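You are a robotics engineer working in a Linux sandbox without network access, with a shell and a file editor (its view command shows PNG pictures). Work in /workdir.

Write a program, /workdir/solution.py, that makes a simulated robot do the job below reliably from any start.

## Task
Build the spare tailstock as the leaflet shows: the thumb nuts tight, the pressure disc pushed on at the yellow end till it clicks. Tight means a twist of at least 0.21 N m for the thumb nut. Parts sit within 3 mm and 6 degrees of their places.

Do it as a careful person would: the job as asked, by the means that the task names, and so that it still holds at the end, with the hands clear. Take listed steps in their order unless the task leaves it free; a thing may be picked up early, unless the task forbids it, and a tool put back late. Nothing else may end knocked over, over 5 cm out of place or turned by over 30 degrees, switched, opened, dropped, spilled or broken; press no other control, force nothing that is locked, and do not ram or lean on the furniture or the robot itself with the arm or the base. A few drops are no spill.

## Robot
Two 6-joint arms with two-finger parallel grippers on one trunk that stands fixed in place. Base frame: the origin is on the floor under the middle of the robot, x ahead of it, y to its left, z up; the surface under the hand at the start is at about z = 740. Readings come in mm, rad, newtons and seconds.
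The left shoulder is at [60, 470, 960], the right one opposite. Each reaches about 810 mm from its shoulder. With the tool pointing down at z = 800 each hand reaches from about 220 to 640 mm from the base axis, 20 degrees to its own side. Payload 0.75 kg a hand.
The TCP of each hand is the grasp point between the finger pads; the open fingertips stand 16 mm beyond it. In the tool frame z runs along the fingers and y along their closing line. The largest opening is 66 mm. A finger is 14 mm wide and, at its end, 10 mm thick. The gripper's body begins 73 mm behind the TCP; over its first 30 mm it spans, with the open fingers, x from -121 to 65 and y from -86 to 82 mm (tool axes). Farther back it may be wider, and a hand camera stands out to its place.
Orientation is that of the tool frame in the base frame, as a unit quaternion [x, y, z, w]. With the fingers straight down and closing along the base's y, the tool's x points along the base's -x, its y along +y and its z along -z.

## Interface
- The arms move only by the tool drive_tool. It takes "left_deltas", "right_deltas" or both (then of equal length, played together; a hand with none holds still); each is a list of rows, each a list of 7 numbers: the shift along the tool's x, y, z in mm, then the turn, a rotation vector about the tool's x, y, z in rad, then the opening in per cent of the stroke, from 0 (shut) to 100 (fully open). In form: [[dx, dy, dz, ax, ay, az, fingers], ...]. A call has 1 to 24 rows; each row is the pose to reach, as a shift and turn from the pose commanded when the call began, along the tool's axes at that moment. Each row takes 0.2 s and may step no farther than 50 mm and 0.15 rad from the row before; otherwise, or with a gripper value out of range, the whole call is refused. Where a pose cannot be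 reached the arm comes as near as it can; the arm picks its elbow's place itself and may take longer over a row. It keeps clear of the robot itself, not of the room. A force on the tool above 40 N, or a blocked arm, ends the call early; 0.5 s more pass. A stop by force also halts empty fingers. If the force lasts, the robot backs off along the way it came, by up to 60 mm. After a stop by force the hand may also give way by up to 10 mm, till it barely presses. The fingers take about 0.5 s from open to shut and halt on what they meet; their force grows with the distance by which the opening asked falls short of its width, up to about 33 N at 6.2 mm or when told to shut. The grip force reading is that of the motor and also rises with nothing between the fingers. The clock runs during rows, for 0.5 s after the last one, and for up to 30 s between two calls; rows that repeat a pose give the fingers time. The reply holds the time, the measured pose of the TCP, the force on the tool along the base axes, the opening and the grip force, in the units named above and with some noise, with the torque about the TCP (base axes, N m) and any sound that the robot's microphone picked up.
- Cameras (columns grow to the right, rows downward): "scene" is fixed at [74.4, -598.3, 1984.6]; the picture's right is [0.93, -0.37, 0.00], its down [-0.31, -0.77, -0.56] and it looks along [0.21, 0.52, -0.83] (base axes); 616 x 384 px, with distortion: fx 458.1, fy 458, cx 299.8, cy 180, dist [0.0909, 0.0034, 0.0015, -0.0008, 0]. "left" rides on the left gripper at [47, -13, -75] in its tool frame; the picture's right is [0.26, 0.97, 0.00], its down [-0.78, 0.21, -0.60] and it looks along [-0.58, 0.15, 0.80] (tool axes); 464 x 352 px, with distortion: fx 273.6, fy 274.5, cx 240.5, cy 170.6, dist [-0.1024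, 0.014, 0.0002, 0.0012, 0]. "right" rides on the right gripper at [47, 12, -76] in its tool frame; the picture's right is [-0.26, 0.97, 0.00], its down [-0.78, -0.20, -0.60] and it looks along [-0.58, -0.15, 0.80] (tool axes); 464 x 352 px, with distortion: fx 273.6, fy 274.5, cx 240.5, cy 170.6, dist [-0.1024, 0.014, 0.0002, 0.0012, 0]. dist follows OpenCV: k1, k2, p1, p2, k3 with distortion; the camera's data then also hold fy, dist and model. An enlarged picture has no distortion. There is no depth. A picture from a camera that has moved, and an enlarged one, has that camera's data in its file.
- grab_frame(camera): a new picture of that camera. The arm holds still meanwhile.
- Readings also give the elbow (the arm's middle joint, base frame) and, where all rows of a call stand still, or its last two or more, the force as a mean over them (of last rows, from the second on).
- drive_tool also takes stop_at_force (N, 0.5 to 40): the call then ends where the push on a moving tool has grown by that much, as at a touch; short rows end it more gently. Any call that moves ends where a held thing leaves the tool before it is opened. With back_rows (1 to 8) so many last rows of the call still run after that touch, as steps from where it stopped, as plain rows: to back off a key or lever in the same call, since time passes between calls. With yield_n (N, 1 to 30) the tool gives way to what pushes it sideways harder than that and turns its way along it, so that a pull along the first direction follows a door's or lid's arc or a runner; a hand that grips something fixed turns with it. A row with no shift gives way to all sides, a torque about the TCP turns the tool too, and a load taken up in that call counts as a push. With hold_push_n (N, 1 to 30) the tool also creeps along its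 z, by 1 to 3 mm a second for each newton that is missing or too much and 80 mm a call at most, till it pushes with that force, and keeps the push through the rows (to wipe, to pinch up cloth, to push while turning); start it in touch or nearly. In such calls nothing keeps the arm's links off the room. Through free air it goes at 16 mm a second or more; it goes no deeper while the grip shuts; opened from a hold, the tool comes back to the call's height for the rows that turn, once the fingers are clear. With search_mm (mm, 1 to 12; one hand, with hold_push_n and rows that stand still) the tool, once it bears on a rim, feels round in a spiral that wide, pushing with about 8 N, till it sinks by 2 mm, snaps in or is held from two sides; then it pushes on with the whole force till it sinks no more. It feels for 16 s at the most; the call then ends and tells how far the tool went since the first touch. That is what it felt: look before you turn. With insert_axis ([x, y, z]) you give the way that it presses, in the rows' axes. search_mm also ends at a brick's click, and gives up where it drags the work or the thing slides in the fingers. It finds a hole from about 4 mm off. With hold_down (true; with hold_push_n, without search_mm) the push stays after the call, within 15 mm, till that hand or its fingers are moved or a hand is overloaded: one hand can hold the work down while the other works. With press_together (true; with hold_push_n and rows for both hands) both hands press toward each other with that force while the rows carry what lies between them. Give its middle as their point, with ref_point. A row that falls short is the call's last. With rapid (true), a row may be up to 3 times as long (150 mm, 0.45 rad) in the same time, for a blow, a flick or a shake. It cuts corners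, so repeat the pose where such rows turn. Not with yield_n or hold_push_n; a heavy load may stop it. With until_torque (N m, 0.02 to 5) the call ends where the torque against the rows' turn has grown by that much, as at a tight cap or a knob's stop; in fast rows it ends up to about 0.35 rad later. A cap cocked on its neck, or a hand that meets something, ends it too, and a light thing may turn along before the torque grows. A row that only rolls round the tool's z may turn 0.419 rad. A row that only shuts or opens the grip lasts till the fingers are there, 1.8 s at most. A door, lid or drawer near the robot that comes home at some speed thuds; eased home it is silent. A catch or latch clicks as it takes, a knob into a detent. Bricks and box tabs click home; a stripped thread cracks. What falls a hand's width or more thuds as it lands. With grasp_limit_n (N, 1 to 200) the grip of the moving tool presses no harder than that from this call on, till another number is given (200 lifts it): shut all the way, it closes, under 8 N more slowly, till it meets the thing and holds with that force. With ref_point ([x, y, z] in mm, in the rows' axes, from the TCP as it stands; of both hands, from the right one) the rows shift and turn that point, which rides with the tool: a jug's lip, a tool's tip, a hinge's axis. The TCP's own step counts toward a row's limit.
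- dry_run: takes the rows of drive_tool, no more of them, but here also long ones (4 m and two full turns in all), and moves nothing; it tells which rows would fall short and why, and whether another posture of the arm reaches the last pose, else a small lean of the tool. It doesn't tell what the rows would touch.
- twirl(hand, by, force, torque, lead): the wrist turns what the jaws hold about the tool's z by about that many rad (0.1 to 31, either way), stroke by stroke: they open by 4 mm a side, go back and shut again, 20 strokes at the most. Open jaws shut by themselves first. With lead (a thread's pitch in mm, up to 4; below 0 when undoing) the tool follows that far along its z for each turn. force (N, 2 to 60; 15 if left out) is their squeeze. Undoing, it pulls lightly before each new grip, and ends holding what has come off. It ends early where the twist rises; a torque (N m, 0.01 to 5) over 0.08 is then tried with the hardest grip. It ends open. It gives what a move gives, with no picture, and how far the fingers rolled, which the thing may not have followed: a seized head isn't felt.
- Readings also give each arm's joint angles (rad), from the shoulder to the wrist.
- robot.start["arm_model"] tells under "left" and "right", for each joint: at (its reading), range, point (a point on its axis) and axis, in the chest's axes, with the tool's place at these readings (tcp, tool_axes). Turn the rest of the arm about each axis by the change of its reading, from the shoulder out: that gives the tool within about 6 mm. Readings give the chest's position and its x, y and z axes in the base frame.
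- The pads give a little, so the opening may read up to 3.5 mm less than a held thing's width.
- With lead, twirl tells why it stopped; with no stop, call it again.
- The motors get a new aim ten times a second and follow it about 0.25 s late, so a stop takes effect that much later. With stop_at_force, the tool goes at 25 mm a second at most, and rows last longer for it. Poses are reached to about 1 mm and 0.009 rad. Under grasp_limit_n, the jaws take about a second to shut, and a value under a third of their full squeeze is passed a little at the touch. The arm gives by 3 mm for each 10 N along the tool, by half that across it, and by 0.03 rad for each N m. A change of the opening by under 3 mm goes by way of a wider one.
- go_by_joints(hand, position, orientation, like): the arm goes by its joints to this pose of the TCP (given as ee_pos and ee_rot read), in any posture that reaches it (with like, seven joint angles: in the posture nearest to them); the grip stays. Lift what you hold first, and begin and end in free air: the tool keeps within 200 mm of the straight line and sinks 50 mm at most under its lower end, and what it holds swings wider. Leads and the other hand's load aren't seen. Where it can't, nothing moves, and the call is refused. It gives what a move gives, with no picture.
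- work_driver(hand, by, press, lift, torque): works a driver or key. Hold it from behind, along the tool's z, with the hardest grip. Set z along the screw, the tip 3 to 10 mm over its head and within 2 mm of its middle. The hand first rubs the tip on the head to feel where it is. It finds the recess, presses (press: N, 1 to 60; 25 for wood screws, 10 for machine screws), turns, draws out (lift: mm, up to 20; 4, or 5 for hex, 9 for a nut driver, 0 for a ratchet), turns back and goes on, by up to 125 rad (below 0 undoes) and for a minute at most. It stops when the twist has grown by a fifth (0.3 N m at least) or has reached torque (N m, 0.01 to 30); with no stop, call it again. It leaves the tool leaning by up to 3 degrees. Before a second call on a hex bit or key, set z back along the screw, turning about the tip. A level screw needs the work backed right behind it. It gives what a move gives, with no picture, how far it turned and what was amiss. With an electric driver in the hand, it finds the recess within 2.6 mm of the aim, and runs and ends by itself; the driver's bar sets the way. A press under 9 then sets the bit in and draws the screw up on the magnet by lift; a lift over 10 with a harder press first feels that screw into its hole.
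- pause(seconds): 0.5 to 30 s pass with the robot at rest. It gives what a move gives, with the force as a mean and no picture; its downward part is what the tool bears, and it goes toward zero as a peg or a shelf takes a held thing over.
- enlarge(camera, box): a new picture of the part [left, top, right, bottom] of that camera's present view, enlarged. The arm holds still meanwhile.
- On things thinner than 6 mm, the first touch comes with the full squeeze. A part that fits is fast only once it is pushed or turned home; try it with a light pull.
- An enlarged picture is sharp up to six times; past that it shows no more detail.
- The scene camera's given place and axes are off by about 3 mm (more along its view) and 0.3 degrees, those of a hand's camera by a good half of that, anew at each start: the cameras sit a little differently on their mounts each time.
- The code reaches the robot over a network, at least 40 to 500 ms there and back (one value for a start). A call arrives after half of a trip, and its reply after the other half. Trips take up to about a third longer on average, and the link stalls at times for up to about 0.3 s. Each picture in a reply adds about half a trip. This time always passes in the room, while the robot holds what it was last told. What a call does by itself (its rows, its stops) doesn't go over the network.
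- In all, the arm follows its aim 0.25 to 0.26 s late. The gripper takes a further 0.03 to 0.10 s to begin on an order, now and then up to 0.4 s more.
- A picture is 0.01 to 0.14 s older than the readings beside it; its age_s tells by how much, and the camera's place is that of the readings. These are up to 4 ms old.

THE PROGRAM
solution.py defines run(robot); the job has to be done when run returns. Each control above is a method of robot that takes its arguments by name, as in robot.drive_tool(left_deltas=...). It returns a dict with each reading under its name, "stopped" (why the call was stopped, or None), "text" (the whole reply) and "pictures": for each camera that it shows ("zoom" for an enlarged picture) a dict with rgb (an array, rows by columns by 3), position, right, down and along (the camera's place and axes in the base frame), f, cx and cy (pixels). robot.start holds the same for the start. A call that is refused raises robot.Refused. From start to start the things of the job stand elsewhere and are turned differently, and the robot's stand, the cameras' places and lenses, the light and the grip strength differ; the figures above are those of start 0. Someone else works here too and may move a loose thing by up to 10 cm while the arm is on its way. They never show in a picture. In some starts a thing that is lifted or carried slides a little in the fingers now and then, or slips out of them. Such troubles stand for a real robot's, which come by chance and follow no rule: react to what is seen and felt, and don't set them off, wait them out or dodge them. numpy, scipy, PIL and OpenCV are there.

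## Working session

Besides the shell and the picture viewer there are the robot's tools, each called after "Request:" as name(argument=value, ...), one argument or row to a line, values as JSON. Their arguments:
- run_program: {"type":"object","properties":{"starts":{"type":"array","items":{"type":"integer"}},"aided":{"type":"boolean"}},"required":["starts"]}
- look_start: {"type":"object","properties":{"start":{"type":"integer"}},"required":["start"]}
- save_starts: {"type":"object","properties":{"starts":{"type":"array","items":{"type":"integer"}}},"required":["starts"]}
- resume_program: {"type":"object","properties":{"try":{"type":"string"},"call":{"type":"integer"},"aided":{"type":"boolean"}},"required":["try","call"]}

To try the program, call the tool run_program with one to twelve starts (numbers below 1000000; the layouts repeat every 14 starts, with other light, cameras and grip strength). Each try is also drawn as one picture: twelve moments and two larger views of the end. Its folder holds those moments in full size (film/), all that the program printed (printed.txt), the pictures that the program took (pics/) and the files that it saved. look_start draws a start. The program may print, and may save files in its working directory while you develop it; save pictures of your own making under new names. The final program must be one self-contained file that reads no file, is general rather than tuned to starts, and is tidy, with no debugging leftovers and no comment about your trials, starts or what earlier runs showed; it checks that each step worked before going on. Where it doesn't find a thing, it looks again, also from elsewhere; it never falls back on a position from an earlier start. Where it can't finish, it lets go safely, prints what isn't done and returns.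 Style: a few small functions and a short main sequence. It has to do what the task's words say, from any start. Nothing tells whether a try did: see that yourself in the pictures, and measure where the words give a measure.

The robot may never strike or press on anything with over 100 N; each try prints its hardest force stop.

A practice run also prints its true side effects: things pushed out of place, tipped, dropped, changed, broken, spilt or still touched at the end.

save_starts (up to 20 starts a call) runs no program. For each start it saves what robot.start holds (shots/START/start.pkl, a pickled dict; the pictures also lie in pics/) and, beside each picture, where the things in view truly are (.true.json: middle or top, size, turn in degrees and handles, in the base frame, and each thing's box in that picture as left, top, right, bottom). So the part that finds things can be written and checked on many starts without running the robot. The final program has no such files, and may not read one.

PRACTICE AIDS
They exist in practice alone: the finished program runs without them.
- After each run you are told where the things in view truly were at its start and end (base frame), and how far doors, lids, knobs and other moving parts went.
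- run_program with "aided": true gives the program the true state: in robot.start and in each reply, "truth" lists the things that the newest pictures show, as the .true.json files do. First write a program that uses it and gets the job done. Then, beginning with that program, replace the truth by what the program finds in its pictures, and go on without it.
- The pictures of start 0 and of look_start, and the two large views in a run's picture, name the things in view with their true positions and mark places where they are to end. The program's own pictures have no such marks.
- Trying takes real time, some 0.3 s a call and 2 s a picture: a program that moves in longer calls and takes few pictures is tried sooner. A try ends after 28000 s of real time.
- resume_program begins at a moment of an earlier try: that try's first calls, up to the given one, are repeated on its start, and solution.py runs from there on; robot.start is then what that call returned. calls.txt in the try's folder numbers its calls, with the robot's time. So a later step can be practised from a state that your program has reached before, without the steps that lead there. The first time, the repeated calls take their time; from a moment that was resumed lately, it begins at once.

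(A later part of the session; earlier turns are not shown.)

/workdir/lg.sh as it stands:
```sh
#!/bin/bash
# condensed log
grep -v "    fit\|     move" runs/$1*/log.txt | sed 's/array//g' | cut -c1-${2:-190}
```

View /workdir/runs/024_start2/film.png

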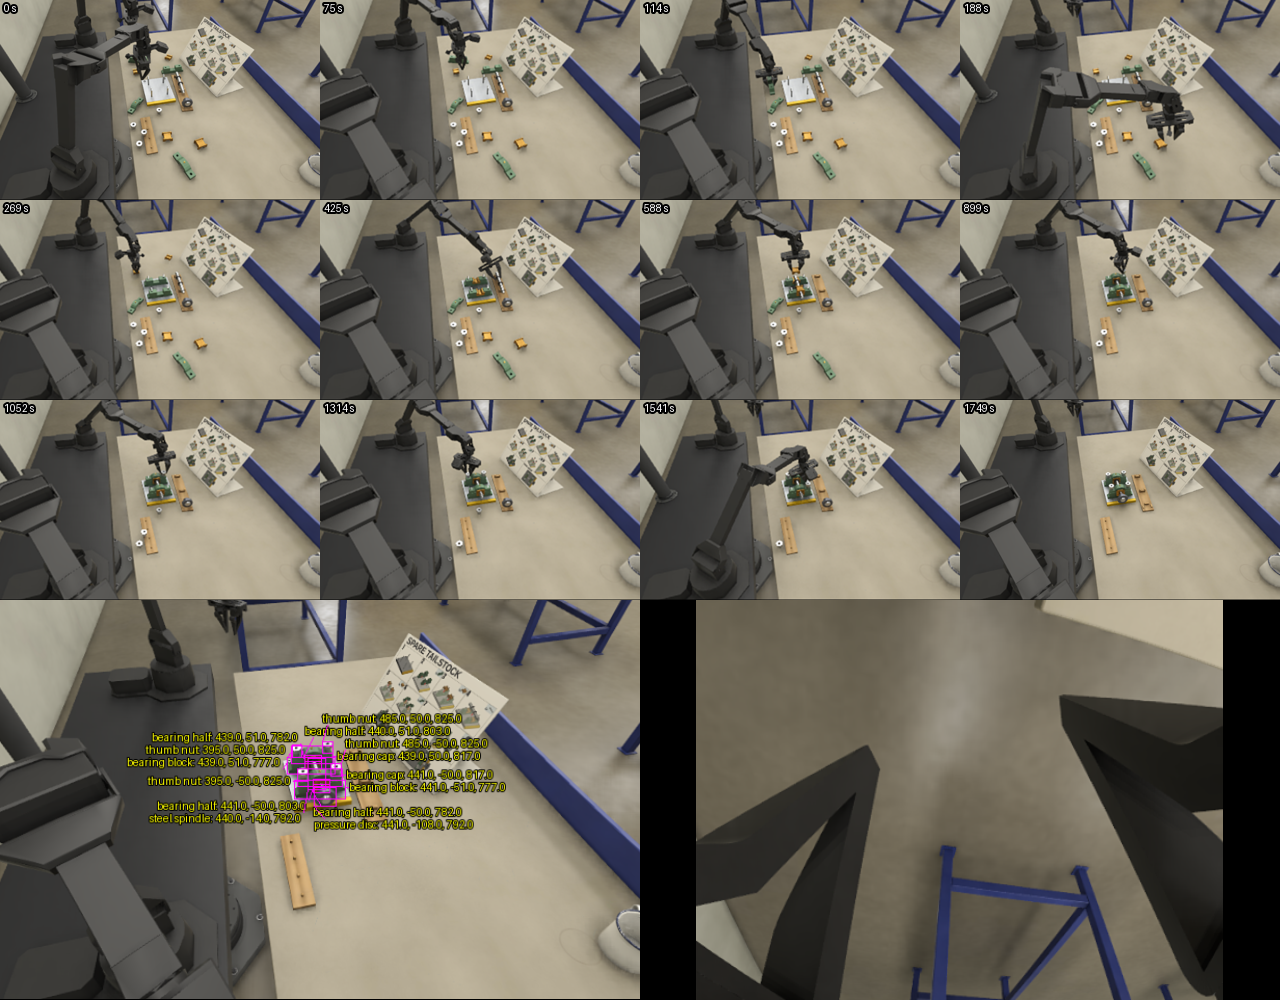

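```bash
cd /workdir; for s in 3 6 9; do echo "--- $s"; ./lg.sh 024_start$s 290 | cut -c1-290 | awk '{k=$3$4; if (k==p && $3=="survey") next; p=k; print}' | head -26; done
```

```text
--- 3
[14 17s] survey pla[444 145] spi[600 193] nut[ 337 -182] blo[344 337] cap[ 544 -209] cap[554 -49] she[ 633 -199]F she[ 436 -199]F she[523 498] she[456 389] dis[592  76]S spi[604 237]S nut[ 431 -103]F nut[ 366 -329] nut[ 324 -241] nut[ 328 -184] missing ['block']
[30 83s] ===== 0 a block real 101 errors [ 1.6  0.2 -0.5 -3.4  0.6 -0.5] [ 1.5  0.7 -0.9 -3.8 -2.2 -0.5]
[32 88s] inspect block left [344. 337. 761.] -> [(([344.5, 338.9, 761. ]), 1.0)]
[32 88s] take block left at [345. 339. 761.] tool z [-0.  0. -1.] cost 2.1 relay None
[39 103s]   taken True width 27.8 of 28
[51 126s]   mounted True [ 1.06 -0.74  0.77 -0.43  0.22  0.18] tool [-1.09 -0.67 25.64] q6 -0.77 w 27.8 F [-8.9, 10.9, -2.7] [-0.12, -0.25, -0.11]
[54 130s]   SEATED True [ 0.5  -0.52  0.23 -0.05 -0.03  0.1 ] tool [-0.21 -2.   69.58] q6 -0.77 w 35.9 F [1.8, -2.4, -2.6] [0.01, -0.13, -0.05]
[54 130s] ===== 1 a block real 146 errors [ 1.7 -0.4  0.4 -3.4 -0.  -0.4] [ 1.7  0.8 -1.1 -3.9 -2.1 -0.3]
[65 141s] survey pla[442 150] spi[600 193] nut[ 337 -182] cap[ 544 -209] cap[554 -49] she[ 633 -199]F she[ 436 -199]F she[523 498] she[456 389] dis[592  76]S spi[604 237]S nut[ 431 -103]F nut[ 366 -329] nut[ 324 -242] nut[ 328 -184] missing ['block']
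[135 284s] Not done: found no part for it that can be picked up
[136 284s] real time 456
--- 6
[14 16s] survey pla[390 155] spi[565 157] nut[ 302 -164] blo[293 352] blo[333 553] cap[ 437 -157] cap[376  15] she[424 353] she[408 -90]F she[ 586 -185]F dis[552  40]S spi[570 201]S nut[247  10]S nut[ 218 -114] nut[ 292 -295] nut[ 304 -158]S missing ['shell']
[30 85s] ===== 0 a block real 98 errors [ 0.4 -0.2 -0.2 -0.3 -0.8 -2. ] [ 0.3 -0.  -0.6  0.7 -1.8  0.9]
[32 90s] inspect block left [293. 352. 761.] -> [(([295.9, 345.1, 760.9]), 1.0)]
[32 90s] take block left at [296. 345. 761.] tool z [ 0. -0. -1.] cost 2.2 relay None
[39 106s]   taken True width 27.9 of 28
[50 127s]   mounted True [ 0.32  0.62  0.68 -0.48  0.16  0.06] tool [-0.04  0.52 21.72] q6 -0.81 w 27.9 F [-6.8, 8.1, -3.4] [-0.22, -0.29, -0.03]
[53 132s]   SEATED True [-0.15  0.34  0.06  0.13  0.07  0.03] tool [-1.42  1.62 63.41] q6 -0.81 w 35.9 F [-3.6, 3.7, -1.3] [-0.24, -0.11, -0.01]
[53 132s] ===== 1 a block real 147 errors [ 0.3 -0.2  0.2 -0.1 -0.9 -2.4] [ 0.4 -0.  -0.6  0.7 -1.8  0.9]
[55 138s] inspect block left [333. 553. 761.] -> [(([334.1, 548. , 761. ]), 1.0)]
[55 138s] take block left at [334. 548. 761.] tool z [ 0. -0. -1.] cost 2.1 relay None
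[61 150s]   taken True width 27.8 of 28
[70 167s]   mounted True [ 0.14 -1.    1.4  -0.4   0.46  0.18] tool [ 0.01 -1.05 22.81] q6 -0.65 w 27.8 F [-3.0, 4.3, -0.5] [0.15, 0.12, -0.01]
[73 171s]   SEATED True [-0.49 -0.17  0.77  0.06  0.22 -0.23] tool [-0.32 -0.35 66.81] q6 -0.65 w 35.7 F [8.5, -7.5, -1.5] [0.3, 0.21, -0.04]
[73 171s] ===== 2 a lower shell real 184 errors [ 0.3 -0.2  0.  -0.1 -0.9 -2.2] [ 0.3 -0.  -0.7  0.6 -1.8  1. ]
[75 179s] inspect shell left [424. 353. 750.] -> [(([428.2, 350.2, 750.4]), 1.0)]
[75 179s] take shell left at [428. 350. 750.] tool z [ 0.  0. -1.] cost 2.0 relay None
[82 196s]   taken True width 37.1 of 37.2
[92 216s]   mounted True [ 0.19 -0.61  1.8  -0.11  0.08 -0.18] tool [-0.66 -0.51 23.11] q6 2.32 w 37.1 F [-2.0, 2.7, 3.3] [0.04, 0.15, 0.03]
[95 221s]   SEATED True [ 0.2  -0.06  1.71  0.08 -0.13 -0.19] tool [-0.87 -1.87 69.18] q6 2.31 w 45.0 F [4.0, -3.5, -1.0] [0.05, 0.13, -0.01]
[95 221s] ===== 3 a lower shell real 248 errors [ 0.4 -0.3  0.  -0.3 -0.9 -1.7] [ 0.3 -0.  -0.6  0.6 -1.8  1.1]
[101 248s] inspect shell right [408. -90. 750.] -> [(([414.8, -93.3, 750.4]), -1.0)]
[103 254s] inspect shell right [415. -93. 750.] -> [(([414.6, -92. , 750.4]), -1.0)]
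[105 261s] inspect shell right [415. -92. 750.] -> [(([415. , -92.2, 750.4]), -1.0)]
[107 267s] inspect shell right [415. -92. 750.] -> [(([414.7, -91.3, 750.4]), -1.0)]
[109 273s] inspect shell right [415. -91. 750.] -> [(([414.7, -91. , 750.4]), -1.0)]
[111 280s] inspect shell right [415. -91. 750.] -> [(([415.3, -92.2, 750.4]), -1.0)]
--- 9
[14 17s] survey pla[447   0] spi[616  51] nut[ 322 -214] blo[663 333] blo[348 284] cap[ 636 -232] cap[ 517 -176] she[466 244] she[353 139] she[ 426 -316]F she[ 538 -315]F dis[644 -62]S spi[606  95]S nut[353 -61]F nut[ 433 -197] nut[ 519 -403] nut[ 328 -242] missing []
[30 86s] ===== 0 a block real 102 errors [-0.1 -0.  -0.1  0.2  0.2 -2.5] [-1.2  0.   0.1  2.6  1.1  1.3]
[32 94s] inspect block left [348. 284. 761.] -> [(([340. , 281.8, 761. ]), 1.0)]
[32 94s] take block left at [340. 282. 761.] tool z [-0. -0. -1.] cost 4.3 relay [290.  30. 740.]
[38 110s]   taken True width 27.9 of 28
[51 152s] inspect block right [291.  28. 761.] -> [(([289.2,  29.4, 761. ]), 1.0)]
[51 152s] take block right at [289.  29. 761.] tool z [ 0.    0.09 -1.  ] cost 2.3 relay None
[58 169s] STOPPED drive_tool stopped in row 1 (right hand): the held thing left the tool; the commanded pose is now the measured one
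[58 169s] TEXT drive_tool ['heard: thud']
[68 177s] survey pla[439  -2] spi[616  51] nut[ 322 -214] blo[663 333] cap[ 636 -232] cap[ 517 -176] she[466 244] she[353 138] she[ 426 -316]F she[ 538 -315]F dis[644 -62]S spi[606  95]S nut[ 433 -197] nut[ 519 -403] nut[353 -61]F nut[ 328 -242] missing ['block']
[72 208s] inspect block left [663. 333. 761.] -> [(([656.3, 331.2, 761. ]), 1.0)]
[72 208s] take block left at [656. 331. 761.] tool z [ 0.33  0.38 -0.87] cost 6.8 relay [290.  30. 740.]
[78 223s]   taken True width 27.9 of 28
[90 260s] inspect block right [292.  28. 761.] -> [(([292.3,  29.7, 761. ]), 1.0)]
[90 260s] take block right at [292.  30. 761.] tool z [-0.    0.09 -1.  ] cost 2.3 relay None
[96 274s]   taken True width 27.9 of 28
[108 305s]   mounted True [ 0.34 -0.51  0.18  0.29 -0.22  0.08] tool [ 1.7  -0.72 21.89] q6 -2.27 w 27.9 F [1.1, 2.1, -1.4] [-0.09, 0.11, -0.05]
[111 310s]   SEATED True [ 0.13 -0.39 -0.33  0.04  0.32  0.2 ] tool [ 1.21 -0.83 68.98] q6 -2.28 w 35.6 F [9.6, 12.8, -0.3] [-0.3, 0.16, 0.0]
[111 310s] ===== 1 a block real 330 errors [-0.2 -0.2  0.3  0.1  0.1 -2.6] [-1.2 -0.1  0.3  2.6  1.1  1.3]
[123 326s] survey pla[438  -2] spi[616  51] nut[ 322 -214] cap[ 636 -232] cap[ 517 -176] she[466 244] she[353 139] she[ 426 -316]F she[ 538 -315]F dis[644 -62]S spi[606  95]S nut[ 433 -197] nut[ 519 -403] nut[353 -61]F nut[ 328 -242] missing ['block']
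[193 477s] Not done: found no part for it that can be picked up
[194 477s] real time 579
```

```bash
cd /workdir; ls; wc -l src/*.py; cat build.sh mk.sh lg.sh; ls runs | tail -20
```

```text
build.sh
crop.py
dev_arm.py
dev_armx.py
dev_fit.py
dev_kin.py
dev_models.py
dev_tail.py
devlib.py
e1.py
e2.py
e3.py
e4.py
edit.py
exp.py
explib.py
explib2.py
lg.sh
lib.py
log.txt
lsheet.py
mk.sh
ortho.py
ov.py
pics
plot.py
runs
sheet.py
shots
solution.py
src
start0
t.py
t1.py
t10.py
t11.py
t12.py
t13.py
t14.py
t15.py
t16.py
t17.py
t18.py
t19.py
t2.py
t20.py
t21.py
t3.py
t4.py
t5.py
t6.py
t7.py
t8.py
t9.py
t_find.py
t_plan.py
tmp
  156 src/a_geom.py
  151 src/b_parts.py
  279 src/c_sight.py
  279 src/d_arm.py
   76 src/e_bench.py
  119 src/f_find.py
  142 src/g_plan.py
  279 src/h_job.py
 1481 total
#!/bin/bash
# dev build: library only
cd /workdir; cat src/[a-z]_*.py > lib.py
#!/bin/bash
# usage: mk.sh STOP_AT [state file] [experiment file]
cd /workdir; ./build.sh
cat lib.py dev_tail.py > solution.py
echo "STOP_AT = ${1:-99}" >> solution.py
if [ -n "$2" ] && [ "$2" != "-" ]; then echo "RESUME = '$(base64 -w0 $2)'" >> solution.py; else echo "RESUME = None" >> solution.py; fi
if [ -n "$3" ]; then cat $3 >> solution.py; fi
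python3 -c "import solution"
#!/bin/bash
# condensed log
grep -v "    fit\|     move" runs/$1*/log.txt | sed 's/array//g' | cut -c1-${2:-190}
018_start0
018_start2
018_start4
018_start7
019_start7
020_start2
020_start7
021_start0
021_start4
022_start0
022_start1
023_start0
023_start13
023_start2
024_start0
024_start12
024_start2
024_start3
024_start6
024_start9
```

```bash
cd /workdir; cat src/a_geom.py src/b_parts.py
```

```text
from functools import cached_property, lru_cache
from itertools import product
from types import SimpleNamespace

import cv2
import numpy as np
from scipy.sparse.csgraph import dijkstra
from scipy.spatial import ConvexHull, KDTree
from scipy.spatial.transform import Rotation

# ------------------------------------------------------------------ poses and solids

X, Y, Z = np.eye(3)
HALF, FULL = np.pi, 2 * np.pi
RANDOM = np.random.default_rng(0)


def pose(shift=(0, 0, 0), turn=(0, 0, 0)):
    """A 4 x 4 pose from a shift (mm) and a rotation vector (rad)."""
    T = np.eye(4)
    T[:3, 3] = shift
    if any(turn):
        T[:3, :3] = cv2.Rodrigues(np.array(turn, float))[0]
    return T


def turned(axis, angle):
    return pose(turn=np.multiply(axis, angle))


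def shifted(T, shift):
    return pose(shift) @ T


def inv(T):
    out = np.eye(4)
    out[:3, :3] = T[:3, :3].T
    out[:3, 3] = -T[:3, :3].T @ T[:3, 3]
    return out


def apply(T, points):
    return np.asarray(points) @ T[:3, :3].T + T[:3, 3]


def twist(T):
    """Shift and rotation vector of a pose, as six numbers."""
    return np.r_[T[:3, 3], Rotation.from_matrix(T[:3, :3]).as_rotvec()]


def untwist(six):
    return pose(six[:3], six[3:])


def norm(v, axis=-1):
    return np.linalg.norm(v, axis=axis)


def unit(v):
    return v / np.maximum(np.linalg.norm(v, axis=-1, keepdims=True), 1e-9)


def box(xs, ys, zs):
    return np.array([(x, y, z) for x in xs for y in ys for z in zs], float)


def prism(outline, ys):
    """A convex outline of (x, z) points, drawn out along y."""
    return np.array([(x, y, z) for x, z in outline for y in ys], float)


def lathe(profile, at=(0, 0), sides=24):
    """A convex profile of (radius, height) points, spun round an upright axis."""
    rim = np.exp(2j * np.pi * np.arange(sides) / sides) * 2 / (1 + np.cos(np.pi / sides))
    return np.array([(at[0] + r * p.real, at[1] + r * p.imag, h) for r, h in profile for p in rim])


def both_sides(points, axis=0):
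    return [points, points * (1 - 2 * np.eye(3)[axis])]


class Solid:
    """A union of convex pieces; each piece is given as (points, paint)."""

    def __init__(self, pieces):
        self.pieces = pieces
        self.vertices = np.vstack([points for points, _ in pieces])
        self.splits = np.cumsum([len(points) for points, _ in pieces])[:-1]
        self.paints = np.array([paint for _, paint in pieces])
        planes, edges, normals, base = [], [], [], 0
        for points, _ in pieces:
            hull = ConvexHull(points)
            faces = hull.equations
            planes.append(faces[np.unique(faces.round(4) + 0.0, axis=0, return_index=True)[1]])
            for i, around in enumerate(hull.neighbors):
                for k, j in enumerate(around):
                    if j > i and faces[i, :3] @ faces[j, :3] < 0.99999:
                        edges.append(base + np.delete(hull.simplices[i], k))
                        normals.append(faces[[i, j], :3])
            base += len(points)
        self.planes = np.vstack(planes).astype(np.float32)
        self.owner = np.repeat(np.arange(len(planes)), [len(p) for p in planes])
        self.starts = np.flatnonzero(np.diff(self.owner, prepend=-1))
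        self.edges, self.normals = np.array(edges), np.array(normals)
        self.sharp = np.sum(self.normals[:, 0] * self.normals[:, 1], 1) < 0.88
        self.centre = (self.vertices.min(0) + self.vertices.max(0)) / 2
        self.radius = norm(self.vertices - self.centre).max()

    @cached_property
    def cloud(self):
        """Points all over the surface, crowded toward the edges."""
        triangles = np.vstack([points[ConvexHull(points).simplices] for points, _ in self.pieces])
        sides = triangles - np.roll(triangles, 1, 1)
        counts = norm(np.cross(sides[:, 0], sides[:, 1])) / 40 + norm(sides).max(1) / 20
        triangles = np.repeat(triangles, np.int32(counts + RANDOM.random(len(counts))), 0)
        return np.vstack([self.vertices, np.einsum('ni,nij->nj', RANDOM.dirichlet([0.4] * 3, len(triangles)), triangles)])

    @cached_property
    def corners(self):
        return self.vertices[ConvexHull(self.vertices).vertices]

    def bottom(self, T):
        return (self.vertices @ T[2, :3]).min() + T[2, 3]

    def cast(self, eye, rays):
        """Distance, face normal and paint where unit rays from the eye first meet the solid."""
        depth, normal, paint = np.full(len(rays), 1e6), np.zeros((len(rays), 3)), np.full(len(rays), -1)
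        near = np.flatnonzero(norm(np.cross(rays, self.centre - eye)) < self.radius)
        if len(near):
            slope = self.planes[:, :3] @ rays[near].T.astype(np.float32) + np.float32(1e-12)
            t = -(self.planes[:, :3] @ eye + self.planes[:, 3]).astype(np.float32)[:, None] / slope
            entries = np.where(slope < 0, t, np.float32(-1e9))
            entry = np.maximum.reduceat(entries, self.starts)
            leave = np.minimum.reduceat(np.where(slope < 0, np.float32(1e9), t), self.starts)
            entry[(entry > leave) | (entry < 0)] = 1e6
            piece = entry.argmin(0)
            depth[near] = entry.min(0)
            normal[near] = self.planes[np.where(self.owner[:, None] == piece, entries, -2e9).argmax(0), :3]
            paint[near] = self.paints[piece]
        return depth, normal, np.where(depth < 1e6, paint, -1)

    def outline(self, eye, step):
        """Points along the creases and contours that face the eye, as (edge's ends, share of the way)."""
        a, b = self.vertices[self.edges[:, 0]], self.vertices[self.edges[:, 1]]
        front = np.einsum('ijk,ik->ij', self.normals, eye - a) > 0
        shown = np.flatnonzero((front[:, 0] != front[:, 1]) | (self.sharp & front.any(1)))
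        ends = np.cumsum(norm(np.cross(b[shown] - a[shown], unit(a[shown] - eye))))
        along = np.arange(step / 2, ends[-1], step)
        which = np.searchsorted(ends, along)
        lengths = np.diff(ends, prepend=0)[which]
        return self.edges[shown[which]], (1 - (ends[which] - along) / lengths)[:, None]

    def clearance(self, points):
        """Roughly how far each point lies outside the solid."""
        heights = self.planes[:, :3] @ points.T.astype(np.float32) + self.planes[:, 3:]
        return np.maximum.reduceat(heights, self.starts).min(0)


# ------------------------------------------------------------------ the things on the bench

TABLE = 740.0
GREEN, GOLD, WOOD, DARK, STEEL, BORE, SHINY, UNSURE, NOTHING = *range(8), -1
STUDS = [(x, y) for y in (50, -50) for x in (45, -45)]
PLATE_TOP, STUD_TOP, AXIS = 15.3, 81.7, 52.3


def painted(paint, *pieces):
    return [(points, paint) for points in pieces]


def plate_pieces():
    studs = [lathe([(3.9, 5), (3.9, STUD_TOP - 0.9), (3, STUD_TOP)], at, 12) for at in STUDS]
    bolts = [lathe([(6.3, 5), (6.3, 21)], (x, 86.7), 12) for x in (-62, 62)]
    return (painted(STEEL, box((-79.8, 79.8), (-87.6, 100), (0, PLATE_TOP))) + painted(SHINY, *studs, *bolts)
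            + painted(GOLD, box((-79.8, 79.8), (-103.8, -87.6), (0, PLATE_TOP))))


def stud_holes(top):
    return painted(DARK, *both_sides(lathe([(4.9, top - 2), (4.9, top + 0.02)], (45, 0), 16)))


def block_pieces():
    foot = prism([(-70, 0), (70, 0), (70, 11.2), (60, 15.5), (-60, 15.5), (-70, 11.2)], (-14, 14))
    tower = prism([(18.3, 5), (60, 5), (60, 15.5), (58, 42), (20.1, 42), (18.3, 39.4)], (-14, 14))
    return painted(GREEN, foot, box((-19, 19), (-14, 14), (5, 19.7)), *both_sides(tower)) + stud_holes(42)


def shell_pieces():
    bore = [(10.65 * np.cos(a), 20.8 - 10.65 * np.sin(a)) for a in np.linspace(0, np.pi, 9)]
    bed = [prism([p, q, (p[0], 3.7), (q[0], 3.7)], (-18.6, 18.6)) for p, q in zip(bore, bore[1:])]
    cheek = prism([(10.65, 0), (19.15, 0), (23, 3.85), (23, 20.8), (10.65, 20.8)], (14.7, 18.6))
    flange = [*both_sides(cheek), box((-11, 11), (14.7, 18.6), (0, 5))]
    wall = box((10.65, 17.15), (-15, 15), (3.7, 20.8))
    return painted(GOLD, *bed, *both_sides(wall), *flange, *[p * [1, -1, 1] for p in flange])


def cap_pieces():
    ear = box((18, 58), (-14, 14), (0, 13.7))
    crown = prism([(36 * np.sin(a), 36 * np.cos(a) - 6) for a in np.radians(range(-60, 61, 15))], (-14, 14))
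    nipple = [lathe([(r, 25), (r, top)], sides=12) for r, top in ((3.45, 32.3), (2.3, 37.4))]
    return painted(GREEN, *both_sides(ear), crown) + painted(GOLD, *nipple) + stud_holes(13.7)


def nut_pieces():
    return (painted(STEEL, lathe([(8.4, 0), (8.4, 20)]), lathe([(13.6, 15), (13.6, 27)]))
            + painted(BORE, lathe([(5.1, -0.02), (5.1, 27.02)], sides=16)))


def spindle_pieces():
    collars = [lathe([(14, z - 4), (15, z - 3), (15, z + 3), (14, z + 4)]) for z in (-10.5, 41.5)]
    shaft = [lathe([(5.5, -92), (7, -90), (7, -70)]), lathe([(10, -76), (10, 92)])]
    return painted(DARK, *collars) + painted(SHINY, *shaft)


def disc_pieces():
    rim = lathe([(27, -11.5), (28, -10.5), (28, -0.5), (27, 0.5)], sides=32)
    return (painted(DARK, rim, lathe([(17, -3), (17, 17.5)], sides=32))
            + painted(STEEL, lathe([(15, -9), (15, -13.5), (11.2, -17.5)]))
            + painted(BORE, lathe([(8.7, 15), (8.7, 17.52)], sides=16)))


def board_pieces():
    pegs = [lathe([(3, 2), (3, 17)], (0, y), 8) for y in (-75, -25, 25, 75)]
    return painted(WOOD, box((-25, 25), (-100, 100), (0, 9))) + painted(UNSURE, *pegs)


class Kind(Solid):
    """A sort of thing: its shape and colours, how it may lie, and how it may be held.

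    A lie is (tilt, span of distinct headings, whether a thing may be set down so).
    A hold is (point between the pads, how far beyond the TCP that point is, closing direction, width, cost).
    """

    def __init__(self, name, pieces, count, colours, lies, holds=(), folds=2):
        super().__init__(pieces)
        self.name, self.count, self.colours, self.holds = name, count, colours, holds
        self.girth = int(np.sort(np.ptp(self.vertices, axis=0))[1] / 2)
        self.symmetries = np.array([turned(Z, FULL * k / folds) for k in range(folds)])
        tilted = [pose(turn=tilt) @ pose(-self.centre) for tilt, _, _ in lies]
        self.lies = [(shifted(T, Z * (TABLE - self.bottom(T))), *lie[1:]) for T, lie in zip(tilted, lies)]


UPRIGHT, FLIPPED, ON_SIDE, ON_END = 0 * X, HALF * X, -HALF / 2 * X, HALF / 2 * Y
PLATE = Kind('plate', plate_pieces(), 1, [STEEL, GOLD], [(UPRIGHT, FULL, False)])
STAND = Kind('spindle rest', painted(WOOD, box((-30, 30), (-150, 150), (0, 9))), 1, [WOOD], [(UPRIGHT, HALF, False)])
BOARD = Kind('nut board', board_pieces(), 1, [WOOD], [(UPRIGHT, HALF, False)])
BLOCK = Kind('block', block_pieces(), 2, [GREEN],
             [(UPRIGHT, HALF, True), (ON_SIDE, FULL, True), (FLIPPED, HALF, False)],
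             [((0, 0, 13), 8, Y, 28, 0), ((38.7, 0, 29), 8, X, 40.5, 3)])
CAP = Kind('cap', cap_pieces(), 2, [GREEN], [(UPRIGHT, HALF, True), (ON_SIDE, FULL, False)], [((0, 0, 25.5), 9, Y, 28, 0)])
SHELL = Kind('shell', shell_pieces(), 4, [GOLD],
             [(UPRIGHT, HALF, True), (FLIPPED, HALF, True), (ON_SIDE, FULL, True), (ON_END, FULL, True)],
             [((0, 0, 10.5), 9, Y, 37.2, 0), ((0, 0, 7), 9, X, 34.3, 0), ((0, 0, 12), 9, X, 34.3, 0.2)])
DISC = Kind('disc', disc_pieces(), 1, [STEEL], [(ON_SIDE, FULL, True), (UPRIGHT, 0, False), (FLIPPED, 0, True)],
            [((0, 0, -5.5), 10, X, 56, 0)], 36)
SPINDLE = Kind('spindle', spindle_pieces(), 1, [STEEL], [(ON_SIDE, FULL, True)], [((0, 0, 8), 8, X, 20, 0)], 36)
NUT = Kind('nut', nut_pieces(), 4, [STEEL],
           [(UPRIGHT, 0, True), (FLIPPED, 0, False), (ON_SIDE, FULL, True), (0.79 * ON_SIDE, FULL, False)],
           [((0, 0, 23.5), 8, X, 27.2, 0), ((0, 0, 20), 10, X, 27.2, 0.3), ((0, 0, 4), 10, X, 16.8, 0.5)], 24)
MASS = {BLOCK: 0.3, CAP: 0.15, SHELL: 0.1, DISC: 0.18, SPINDLE: 0.48, NUT: 0.07}
ON_STAND = {SPINDLE: (0, 44, 33), DISC: (0, -117, 37)}
FIXTURES = [PLATE, STAND, BOARD]
KINDS = [*FIXTURES, BLOCK, CAP, SHELL, DISC, SPINDLE, NUT]

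STROKE = 66.1


@lru_cache
def hand(width, padded=False):
    """The hand in the tool's frame, open by this much; padded, with room to spare round the fingertips."""
    finger = np.vstack([box((-1.3, 8.4), (0, 2.4), [15.6]), box((-15.8, 16.6), (3.9, 20), [-25])])
    if padded:
        finger = np.vstack([finger, box((-7, 8.4), (0, 10), [15.6])])
    knuckle = np.vstack([box((-16.5, 17.5), (3, 21), [-24]), box((-26, 31), (4, 28), (-43, -57)),
                         box((-21, 22), (5, 28), [-72])])
    palm = [box((-22, 22), (-84, 84), (-102, -72)), box((-40, 24), (-25, 25), (-205, -100)),
            box((20, 66), (-27, 27), (-92, -66)),
            prism([(-40, -135), (-90, -135), (-127, -110), (-113, -86), (-40, -100)], (-24, 24))]
    solid = Solid(painted(DARK, *both_sides(finger + Y * width / 2, 1))
                  + painted(UNSURE, *both_sides(knuckle + Y * width / 2, 1), *palm))
    solid.sharp[:] = False
    return solid


UPPER_ARM = Solid(painted(UNSURE, box((-45, 45), (-50, 50), (-100, 240)), box((-45, 105), (-60, 60), (230, 345))))
FOREARM = Solid(painted(UNSURE, box((-45, 320), (-45, 45), (-35, 35))))


class Seat:
    """A place in the tailstock: its pose on the plate, the way a part comes from, how far out along that way the
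    part meets something, how far it slides on by itself, and the seats whose parts it has to suit."""

    def __init__(self, name, kind, place, tilt=UPRIGHT, way=Z, entries=(), home=2.5, on=()):
        self.name, self.kind, self.pose, self.way = name, kind, pose(place, tilt), way
        self.entries, self.home, self.on, self.thing = entries, home, on, None


BLOCKS = [Seat('a block', BLOCK, (0, y, PLATE_TOP), entries=[66.4]) for y in (-50, 50)]
LOWER = [Seat('a lower shell', SHELL, (0, y, AXIS - 20.8), entries=[25.8], on=[below])
         for y, below in zip((-50, 50), BLOCKS)]
SHAFT = Seat('the spindle', SPINDLE, (0, -15.5, AXIS), ON_SIDE, entries=[15], on=LOWER)
UPPER_SHELLS = [Seat('an upper shell', SHELL, (0, y, AXIS + 20.8), FLIPPED, entries=[15, 5], on=[below])
                for y, below in zip((-50, 50), BLOCKS)]
CAPS = [Seat('a cap', CAP, (0, y, 58.3), entries=[23.4, 14.8], on=[below]) for y, below in zip((-50, 50), UPPER_SHELLS)]
NUTS = [Seat('a thumb nut', NUT, (x, y, 72), entries=[9.7], home=8.8) for x, y in STUDS]
END = Seat('the pressure disc', DISC, (0, -107, AXIS), ON_SIDE, -Y, entries=[17.5], home=11, on=[SHAFT])
SEATS = [*BLOCKS, *LOWER, SHAFT, *UPPER_SHELLS, *CAPS, *NUTS, END]
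```

```bash
cd /workdir; cat src/c_sight.py
```

```text
# ------------------------------------------------------------------ what is known, and how well

class Belief:
    """The errors of all joint readings, camera mounts and poses of things, kept by one Kalman filter."""

    def __init__(self, slots=30):
        self.mean, self.cov = np.zeros(6 * slots), np.zeros((6 * slots, 6 * slots))
        self.free = [slice(6 * i, 6 * i + 6) for i in range(slots)]

    def renew(self, slot, spread, keep=0.0):
        """Forget the six errors in this slot, all but the given share."""
        self.mean[slot] *= keep
        self.cov[slot] *= keep
        self.cov[:, slot] *= keep
        self.cov[slot, slot] += np.diag(np.square(spread)) * (1 - keep ** 2)


def loose(shift, turn):
    return np.repeat([shift, turn], 3)


def flat(shift, turn, height=0.1):
    return np.array([shift, shift, height, 0.001, 0.001, turn])


class Body:
    """A thing or a camera that stands in the room or rides on a parent, at a pose that is not known exactly."""

    def __init__(self, belief, kind=None):
        self.belief, self.kind, self.slot = belief, kind, belief.free.pop()
        self.local = self.parent = self.seat = None

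    def put(self, local, spread, parent=None):
        self.local, self.parent = local, parent
        self.pivot = apply(local, self.kind.centre) if self.kind else local[:3, 3]
        self.belief.renew(self.slot, spread)
        return self

    def loosen(self, spread):
        """Allow for a small unseen move."""
        self.belief.cov[self.slot, self.slot] += np.diag(np.square(spread))

    @property
    def base(self):
        return self.parent.pose if self.parent else np.eye(4)

    @property
    def pose(self):
        error = self.belief.mean[self.slot]
        return self.base @ pose(self.pivot + error[:3], error[3:]) @ shifted(self.local, -self.pivot)

    @property
    def centre(self):
        return apply(self.pose, self.kind.centre)

    def motion(self, about):
        """How each error of the belief shifts and turns this body at the given point."""
        out = self.parent.motion(about) if self.parent else np.zeros((6, len(self.belief.mean)))
        base = self.base
        axes = base[:3, :3]
        out[:3, self.slot] = np.c_[axes, np.cross(axes.T, about - apply(base, self.pivot)).T]
        out[3:, self.slot] = np.c_[0 * axes, axes]
        return out


# ------------------------------------------------------------------ pictures

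TRUST = np.array([1, 1, 0.7, 1, 1, 1, 0.3, 0, 1])
TINTED = np.eye(9, 4)


def frame_of(picture):
    u, _, v = np.linalg.svd(np.c_[picture['right'], picture['down'], picture['along']])
    T = pose(picture['position'])
    T[:3, :3] = u @ v
    return T


def lens_of(picture):
    return np.array([[picture['f'], 0, picture['cx'] - 0.5],
                     [0, picture.get('fy', picture['f']), picture['cy'] - 0.5], [0, 0, 1]])


def project(lens, points):
    pixels = points @ lens.T
    return pixels[..., :2] / np.maximum(pixels[..., 2:], 1e-3)


def on_level(frame, lens, pixels, height):
    """Where the rays of these pixels meet a level plane."""
    rays = np.c_[pixels, np.ones(len(pixels))] @ (frame[:3, :3] @ np.linalg.inv(lens)).T
    return frame[:3, 3] + rays * (height - frame[2, 3]) / np.minimum(rays[:, 2:], -1e-3)


def hues(colours):
    return np.log((colours[..., ::2] + 1.0) / (colours[..., 1:2] + 1.0))


def bench_colour(picture):
    """The commonest hue where this camera looks at the bench, at a standard brightness."""
    rgb = cv2.blur(np.float32(picture['rgb']), (5, 5))
    rows, columns = np.nonzero(rgb.mean(2) > 60)
    spots = on_level(frame_of(picture), lens_of(picture), np.c_[columns, rows], TABLE)
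    colours = rgb[rows, columns][(abs(spots[:, :2] - [450, 0]) < [200, 600]).all(1)]
    alike = (norm(hues(colours) - hue) < 0.03 for hue in hues(colours[::len(colours) // 60 + 1]))
    colour = np.median(colours[max(alike, key=np.sum)], 0)
    return colour * 140 / colour[1]


def exposure(rgb, colour):
    """How much brighter than the given colour the bench is in this picture."""
    rgb = cv2.blur(np.float32(rgb), (5, 5))[::4, ::4]
    bench = rgb[(norm(hues(rgb) - hues(colour)) < 0.035) & (rgb[..., 1] > 0.5 * colour[1])]
    return np.percentile(bench[:, 1], 65) / colour[1] if len(bench) > 200 else 1


def ramp(values, low, high):
    return np.clip((values - low) / (high - low), 0, 1)


class View:
    """One picture, with what is needed to lay the outlines of solids over it."""

    def __init__(self, picture, camera, aim=np.eye(4)):
        self.camera, self.aim, self.lens = camera, aim, lens_of(picture)
        self.rgb = np.float32(picture['rgb'] / exposure(picture['rgb'], camera.colour))
        self.size = np.array(self.rgb.shape[1::-1])
        self.image = cv2.GaussianBlur(np.sqrt(self.rgb.clip(0) / 255), (0, 0), 0.6)
        shade = np.log((255 * self.image ** 2 + 10) / np.float32(camera.colour + 10))
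        red, green, blue = cv2.split(shade)
        gold = ramp(green - blue, 0.26, 0.38) * ramp(red - green + 0.2 * ramp(green, 0.15, 0.3), 0.02, 0.08)
        self.tints = cv2.merge([ramp(green - red, 0.07, 0.19), gold, ramp(red - green, 0.06, 0.13) * (1 - gold),
                                ramp(green, 0, -1.3)])
        self.grey, self.light, self.fields = ramp(blue - red, 0.08, 0.16) * (1 - self.tints[..., GREEN]), green, []

    @property
    def frame(self):
        return self.camera.pose @ self.aim

    def pixels(self, points):
        return project(self.lens, apply(inv(self.frame), points))

    def field(self, level):
        """Gradients of the tints and the run of all edges, blurred by 2 ** level pixels."""
        if not self.fields:
            across, down = (cv2.Sobel(self.image, -1, *order) / 8 for order in ((1, 0), (0, 1)))
            run = np.dstack([(across ** 2 - down ** 2).sum(2), 2 * (across * down).sum(2)])
            run *= 0.4 / (norm(run)[..., None] + 0.025 ** 2)
            slopes = [cv2.Sobel(self.tints, -1, *order) / 8 for order in ((1, 0), (0, 1))]
            self.fields = [cv2.GaussianBlur(np.dstack([*slopes, run]), (0, 0), 0.8)]
            self.fields.append(cv2.GaussianBlur(self.fields[0], (0, 0), 1.6) * 2)
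        while len(self.fields) <= level:
            self.fields.append(cv2.GaussianBlur(self.fields[-1], (0, 0), 3)[::2, ::2] * 2)
        return self.fields[level], 2 ** max(level - 1, 0)

    def edges(self, solid, placed, others, about, step=4):
        """The visible edges of a placed solid: their pixels, normals, paints and flow under a small motion."""
        frame = self.frame
        T = inv(frame) @ placed
        eye = inv(T)[:3, 3]
        ends, share = solid.outline(eye, step * max(norm(eye - solid.centre), 80) / self.lens[0, 0])
        a, b = apply(T, solid.vertices[ends[:, 0]]), apply(T, solid.vertices[ends[:, 1]])
        points = a + (b - a) * share
        pixel = project(self.lens, points)
        inside = (points[:, 2] > 10) & (pixel > 3).all(1) & (pixel < self.size - 4).all(1)
        points, pixel, side = points[inside], pixel[inside], unit(np.cross(points, b - a)[inside])
        rays = unit(np.vstack([points + 0.08 * side, points - 0.08 * side])) @ frame[:3, :3].T
        depth, normal, paint = first_hits(frame[:3, 3], rays, [(solid, placed), *others])
        depth, normal, paint = depth.reshape(2, -1) - norm(points), normal.reshape(2, -1, 3), paint.reshape(2, -1)
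        differ = (abs(depth[0] - depth[1]) > 2) | (np.sum(normal[0] * normal[1], 1) < 0.88) | (paint[0] != paint[1])
        weight = TRUST[paint].min(0)
        shown = differ & (depth.max(0) > -0.6) & (abs(depth.min(0)) < 4) & (weight > 0)
        points, pixel = points[shown], pixel[shown]
        slope = (self.lens[:2] - pixel[:, :, None] * Z) / points[:, 2, None, None] @ frame[:3, :3].T
        lever = apply(frame, points) - about
        return SimpleNamespace(pixel=pixel, normal=unit(side[shown, :2]), paint=paint.T[shown], weight=weight[shown],
                               flow=np.dstack([slope, np.cross(lever[:, None], slope)]),
                               scale=self.lens[0, 0] / points[:, 2])

    def peaks(self, edges, reach):
        """Along each edge's normal: where the picture has edges, and how well their colours suit."""
        steps = np.arange(-reach - 2, reach + 2.1, 0.5)
        spots = np.float32(edges.pixel[:, None] + steps[:, None] * edges.normal[:, None])
        along = np.float32(edges.normal[:, None, ::-1] * [1.2, -1.2])
        image = sum(cv2.remap(self.image, spots + k * along, None, cv2.INTER_CUBIC, None, cv2.BORDER_REPLICATE)
                    for k in (-1, 0, 1)) / 3
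        slope = norm(image[:, 4:-2] - image[:, 2:-4])
        before, here, after = slope[:, :-2], slope[:, 1:-1], slope[:, 2:]
        peak = (here > before) & (here >= after)
        place = steps[4:-4] + peak * 0.25 * (after - before) / np.maximum(2 * here - after - before, 1e-6)
        tints = cv2.remap(self.tints, spots, None, cv2.INTER_LINEAR, None, cv2.BORDER_REPLICATE)
        ahead, behind = TINTED[edges.paint[:, 0]][:, None], TINTED[edges.paint[:, 1]][:, None]
        change = np.sum((tints[:, 8:] - tints[:, :-8]) * (ahead - behind), 2)
        same = np.sum(np.minimum(tints[:, 8:], tints[:, :-8]) * ahead, 2)
        plain = 1 - np.minimum(tints[:, 8:], tints[:, :-8])[..., :3].max(2)
        suits = np.where((ahead != behind).any(2), ramp(change, 0, 0.3), np.where(ahead.any(2), ramp(same, 0, 0.5), plain))
        return place, peak * suits * here ** 2 / (here ** 2 + 0.03 ** 2)

    def search(self, edges, spread, draws=400):
        """The small motion within this spread that lays the edges best over the picture, and its merit."""
        some = slice(None, None, len(edges.pixel) // 120 + 1)
        pixel, normal, paint, weight = edges.pixel[some], edges.normal[some], edges.paint[some], edges.weight[some]
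        change = TINTED[paint[:, 0]] - TINTED[paint[:, 1]]
        run = np.c_[normal[:, 0] ** 2 - normal[:, 1] ** 2, 2 * normal.prod(1)] * np.where(change.any(1), 0.3, 1)[:, None]
        wish = np.float32(np.c_[change * normal[:, :1], change * normal[:, 1:], run] * (weight / weight.sum())[:, None])
        root = np.linalg.cholesky(spread)
        flow = edges.flow[some].reshape(-1, 6) @ root
        _, sweep, turn = np.linalg.svd(flow / len(pixel) ** 0.5, full_matrices=False)
        root, flow = root @ turn.T, np.float32(flow @ turn.T)
        top = int(np.clip(np.log2(sweep[0] / 3), 0, 3))
        tries = RANDOM.normal(size=(draws, 6)) * 1.2
        for level in (top, *range(top, -1, -1), 0):
            field, shrink = self.field(level)
            spots = np.int32((np.float32(tries) @ flow.T + np.float32(pixel.ravel())) / shrink + 0.5)
            index = spots[:, 1::2].clip(0, len(field) - 1) * field.shape[1] + spots[:, ::2].clip(0, field.shape[1] - 1)
            merit = 2.5 * field.reshape(-1, 10).take(index, 0).reshape(len(tries), -1) @ wish.ravel()
            order = np.argsort(np.sum(tries ** 2, 1) / 100 - merit)
            best = tries[order[:draws // 16]]
            stir = RANDOM.normal(size=(7 * len(best), 6)) * np.minimum(0.5, 0.6 * 2 ** level / (sweep + 1e-6))
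            tries = np.vstack([best, np.repeat(best, 7, 0) + stir])
        return root @ best[0], merit[order[0]]


def first_hits(eye, rays, solids):
    depth, normal, paint = np.full(len(rays), 1e6), np.zeros((len(rays), 3)), np.full(len(rays), NOTHING)
    for solid, T in solids:
        near, facing, colour = solid.cast(apply(inv(T), eye), rays @ T[:3, :3])
        nearer = near < depth
        depth[nearer], normal[nearer], paint[nearer] = near[nearer], facing[nearer] @ T[:3, :3].T, colour[nearer]
    return depth, normal, paint


def nearest_edges(place, strength, shift, blur):
    pull = strength * np.exp(-0.5 * ((place - shift[:, None]) / blur) ** 2)
    total = pull.sum(1)
    return (pull * place).sum(1) / (total + 1e-9), total / (total + 0.15)


def fit(view, body, others, enough=0.45, search=True):
    """Lay a body over the picture and, if enough of its edges agree, learn from it.

    Gives the share of the edges that agree, how many were in sight, and the pose found.
    """
    belief = body.belief
    before, about = belief.mean.copy(), body.centre
    link = body.motion(about) - view.camera.motion(about)
    ray = about - view.frame[:3, 3]
    bias = np.hypot(0.15, 0.6 * norm(ray) / view.lens[0, 0]) / body.kind.radius
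    size_error = np.r_[ray * bias, 0, 0, 0]
    spread = link @ belief.cov @ link.T + np.diag(loose(0.12, bias) ** 2) + np.outer(size_error, size_error)
    gain = belief.cov @ link.T
    for blurs in [None] * search + [(2.5, 2, 1.5, 1.2), (1.2, 1, 0.8, 0.8)]:
        edges = view.edges(body.kind, body.pose, others, about)
        if edges.weight.sum() < 8:
            belief.mean = before
            return SimpleNamespace(share=0, seen=0, pose=body.pose)
        moved, step = link @ (belief.mean - before), np.zeros(6)
        if blurs is None:
            if np.einsum('nij,jk,nik', edges.flow, spread, edges.flow) / len(edges.flow) > 2 ** 2:
                step = view.search(edges, spread, 800)[0]
        else:
            rows = np.einsum('ni,nij->nj', edges.normal, edges.flow)
            peaks = view.peaks(edges, int(3 * blurs[0] + 1))
            for blur in blurs:
                shift, agree = nearest_edges(*peaks, rows @ step, blur)
                weight = agree * edges.weight
                weight *= min(0.5, 30 / (weight.sum() + 1e-9)) / (0.4 ** 2 + (0.2 * edges.scale) ** 2)
                told = (rows.T * weight) @ rows
                step = np.linalg.solve(np.eye(6) + spread @ told, spread @ rows.T @ (weight * shift) - moved)
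        belief.mean = before + gain @ np.linalg.solve(spread, moved + step)
    result = SimpleNamespace(share=np.average(agree, weights=edges.weight), seen=edges.weight.sum(), pose=body.pose)
    if result.share >= enough:
        belief.cov -= gain @ told @ np.linalg.solve(np.eye(6) + spread @ told, gain.T)
        belief.cov = (belief.cov + belief.cov.T) / 2
    else:
        belief.mean = before
    return result
```

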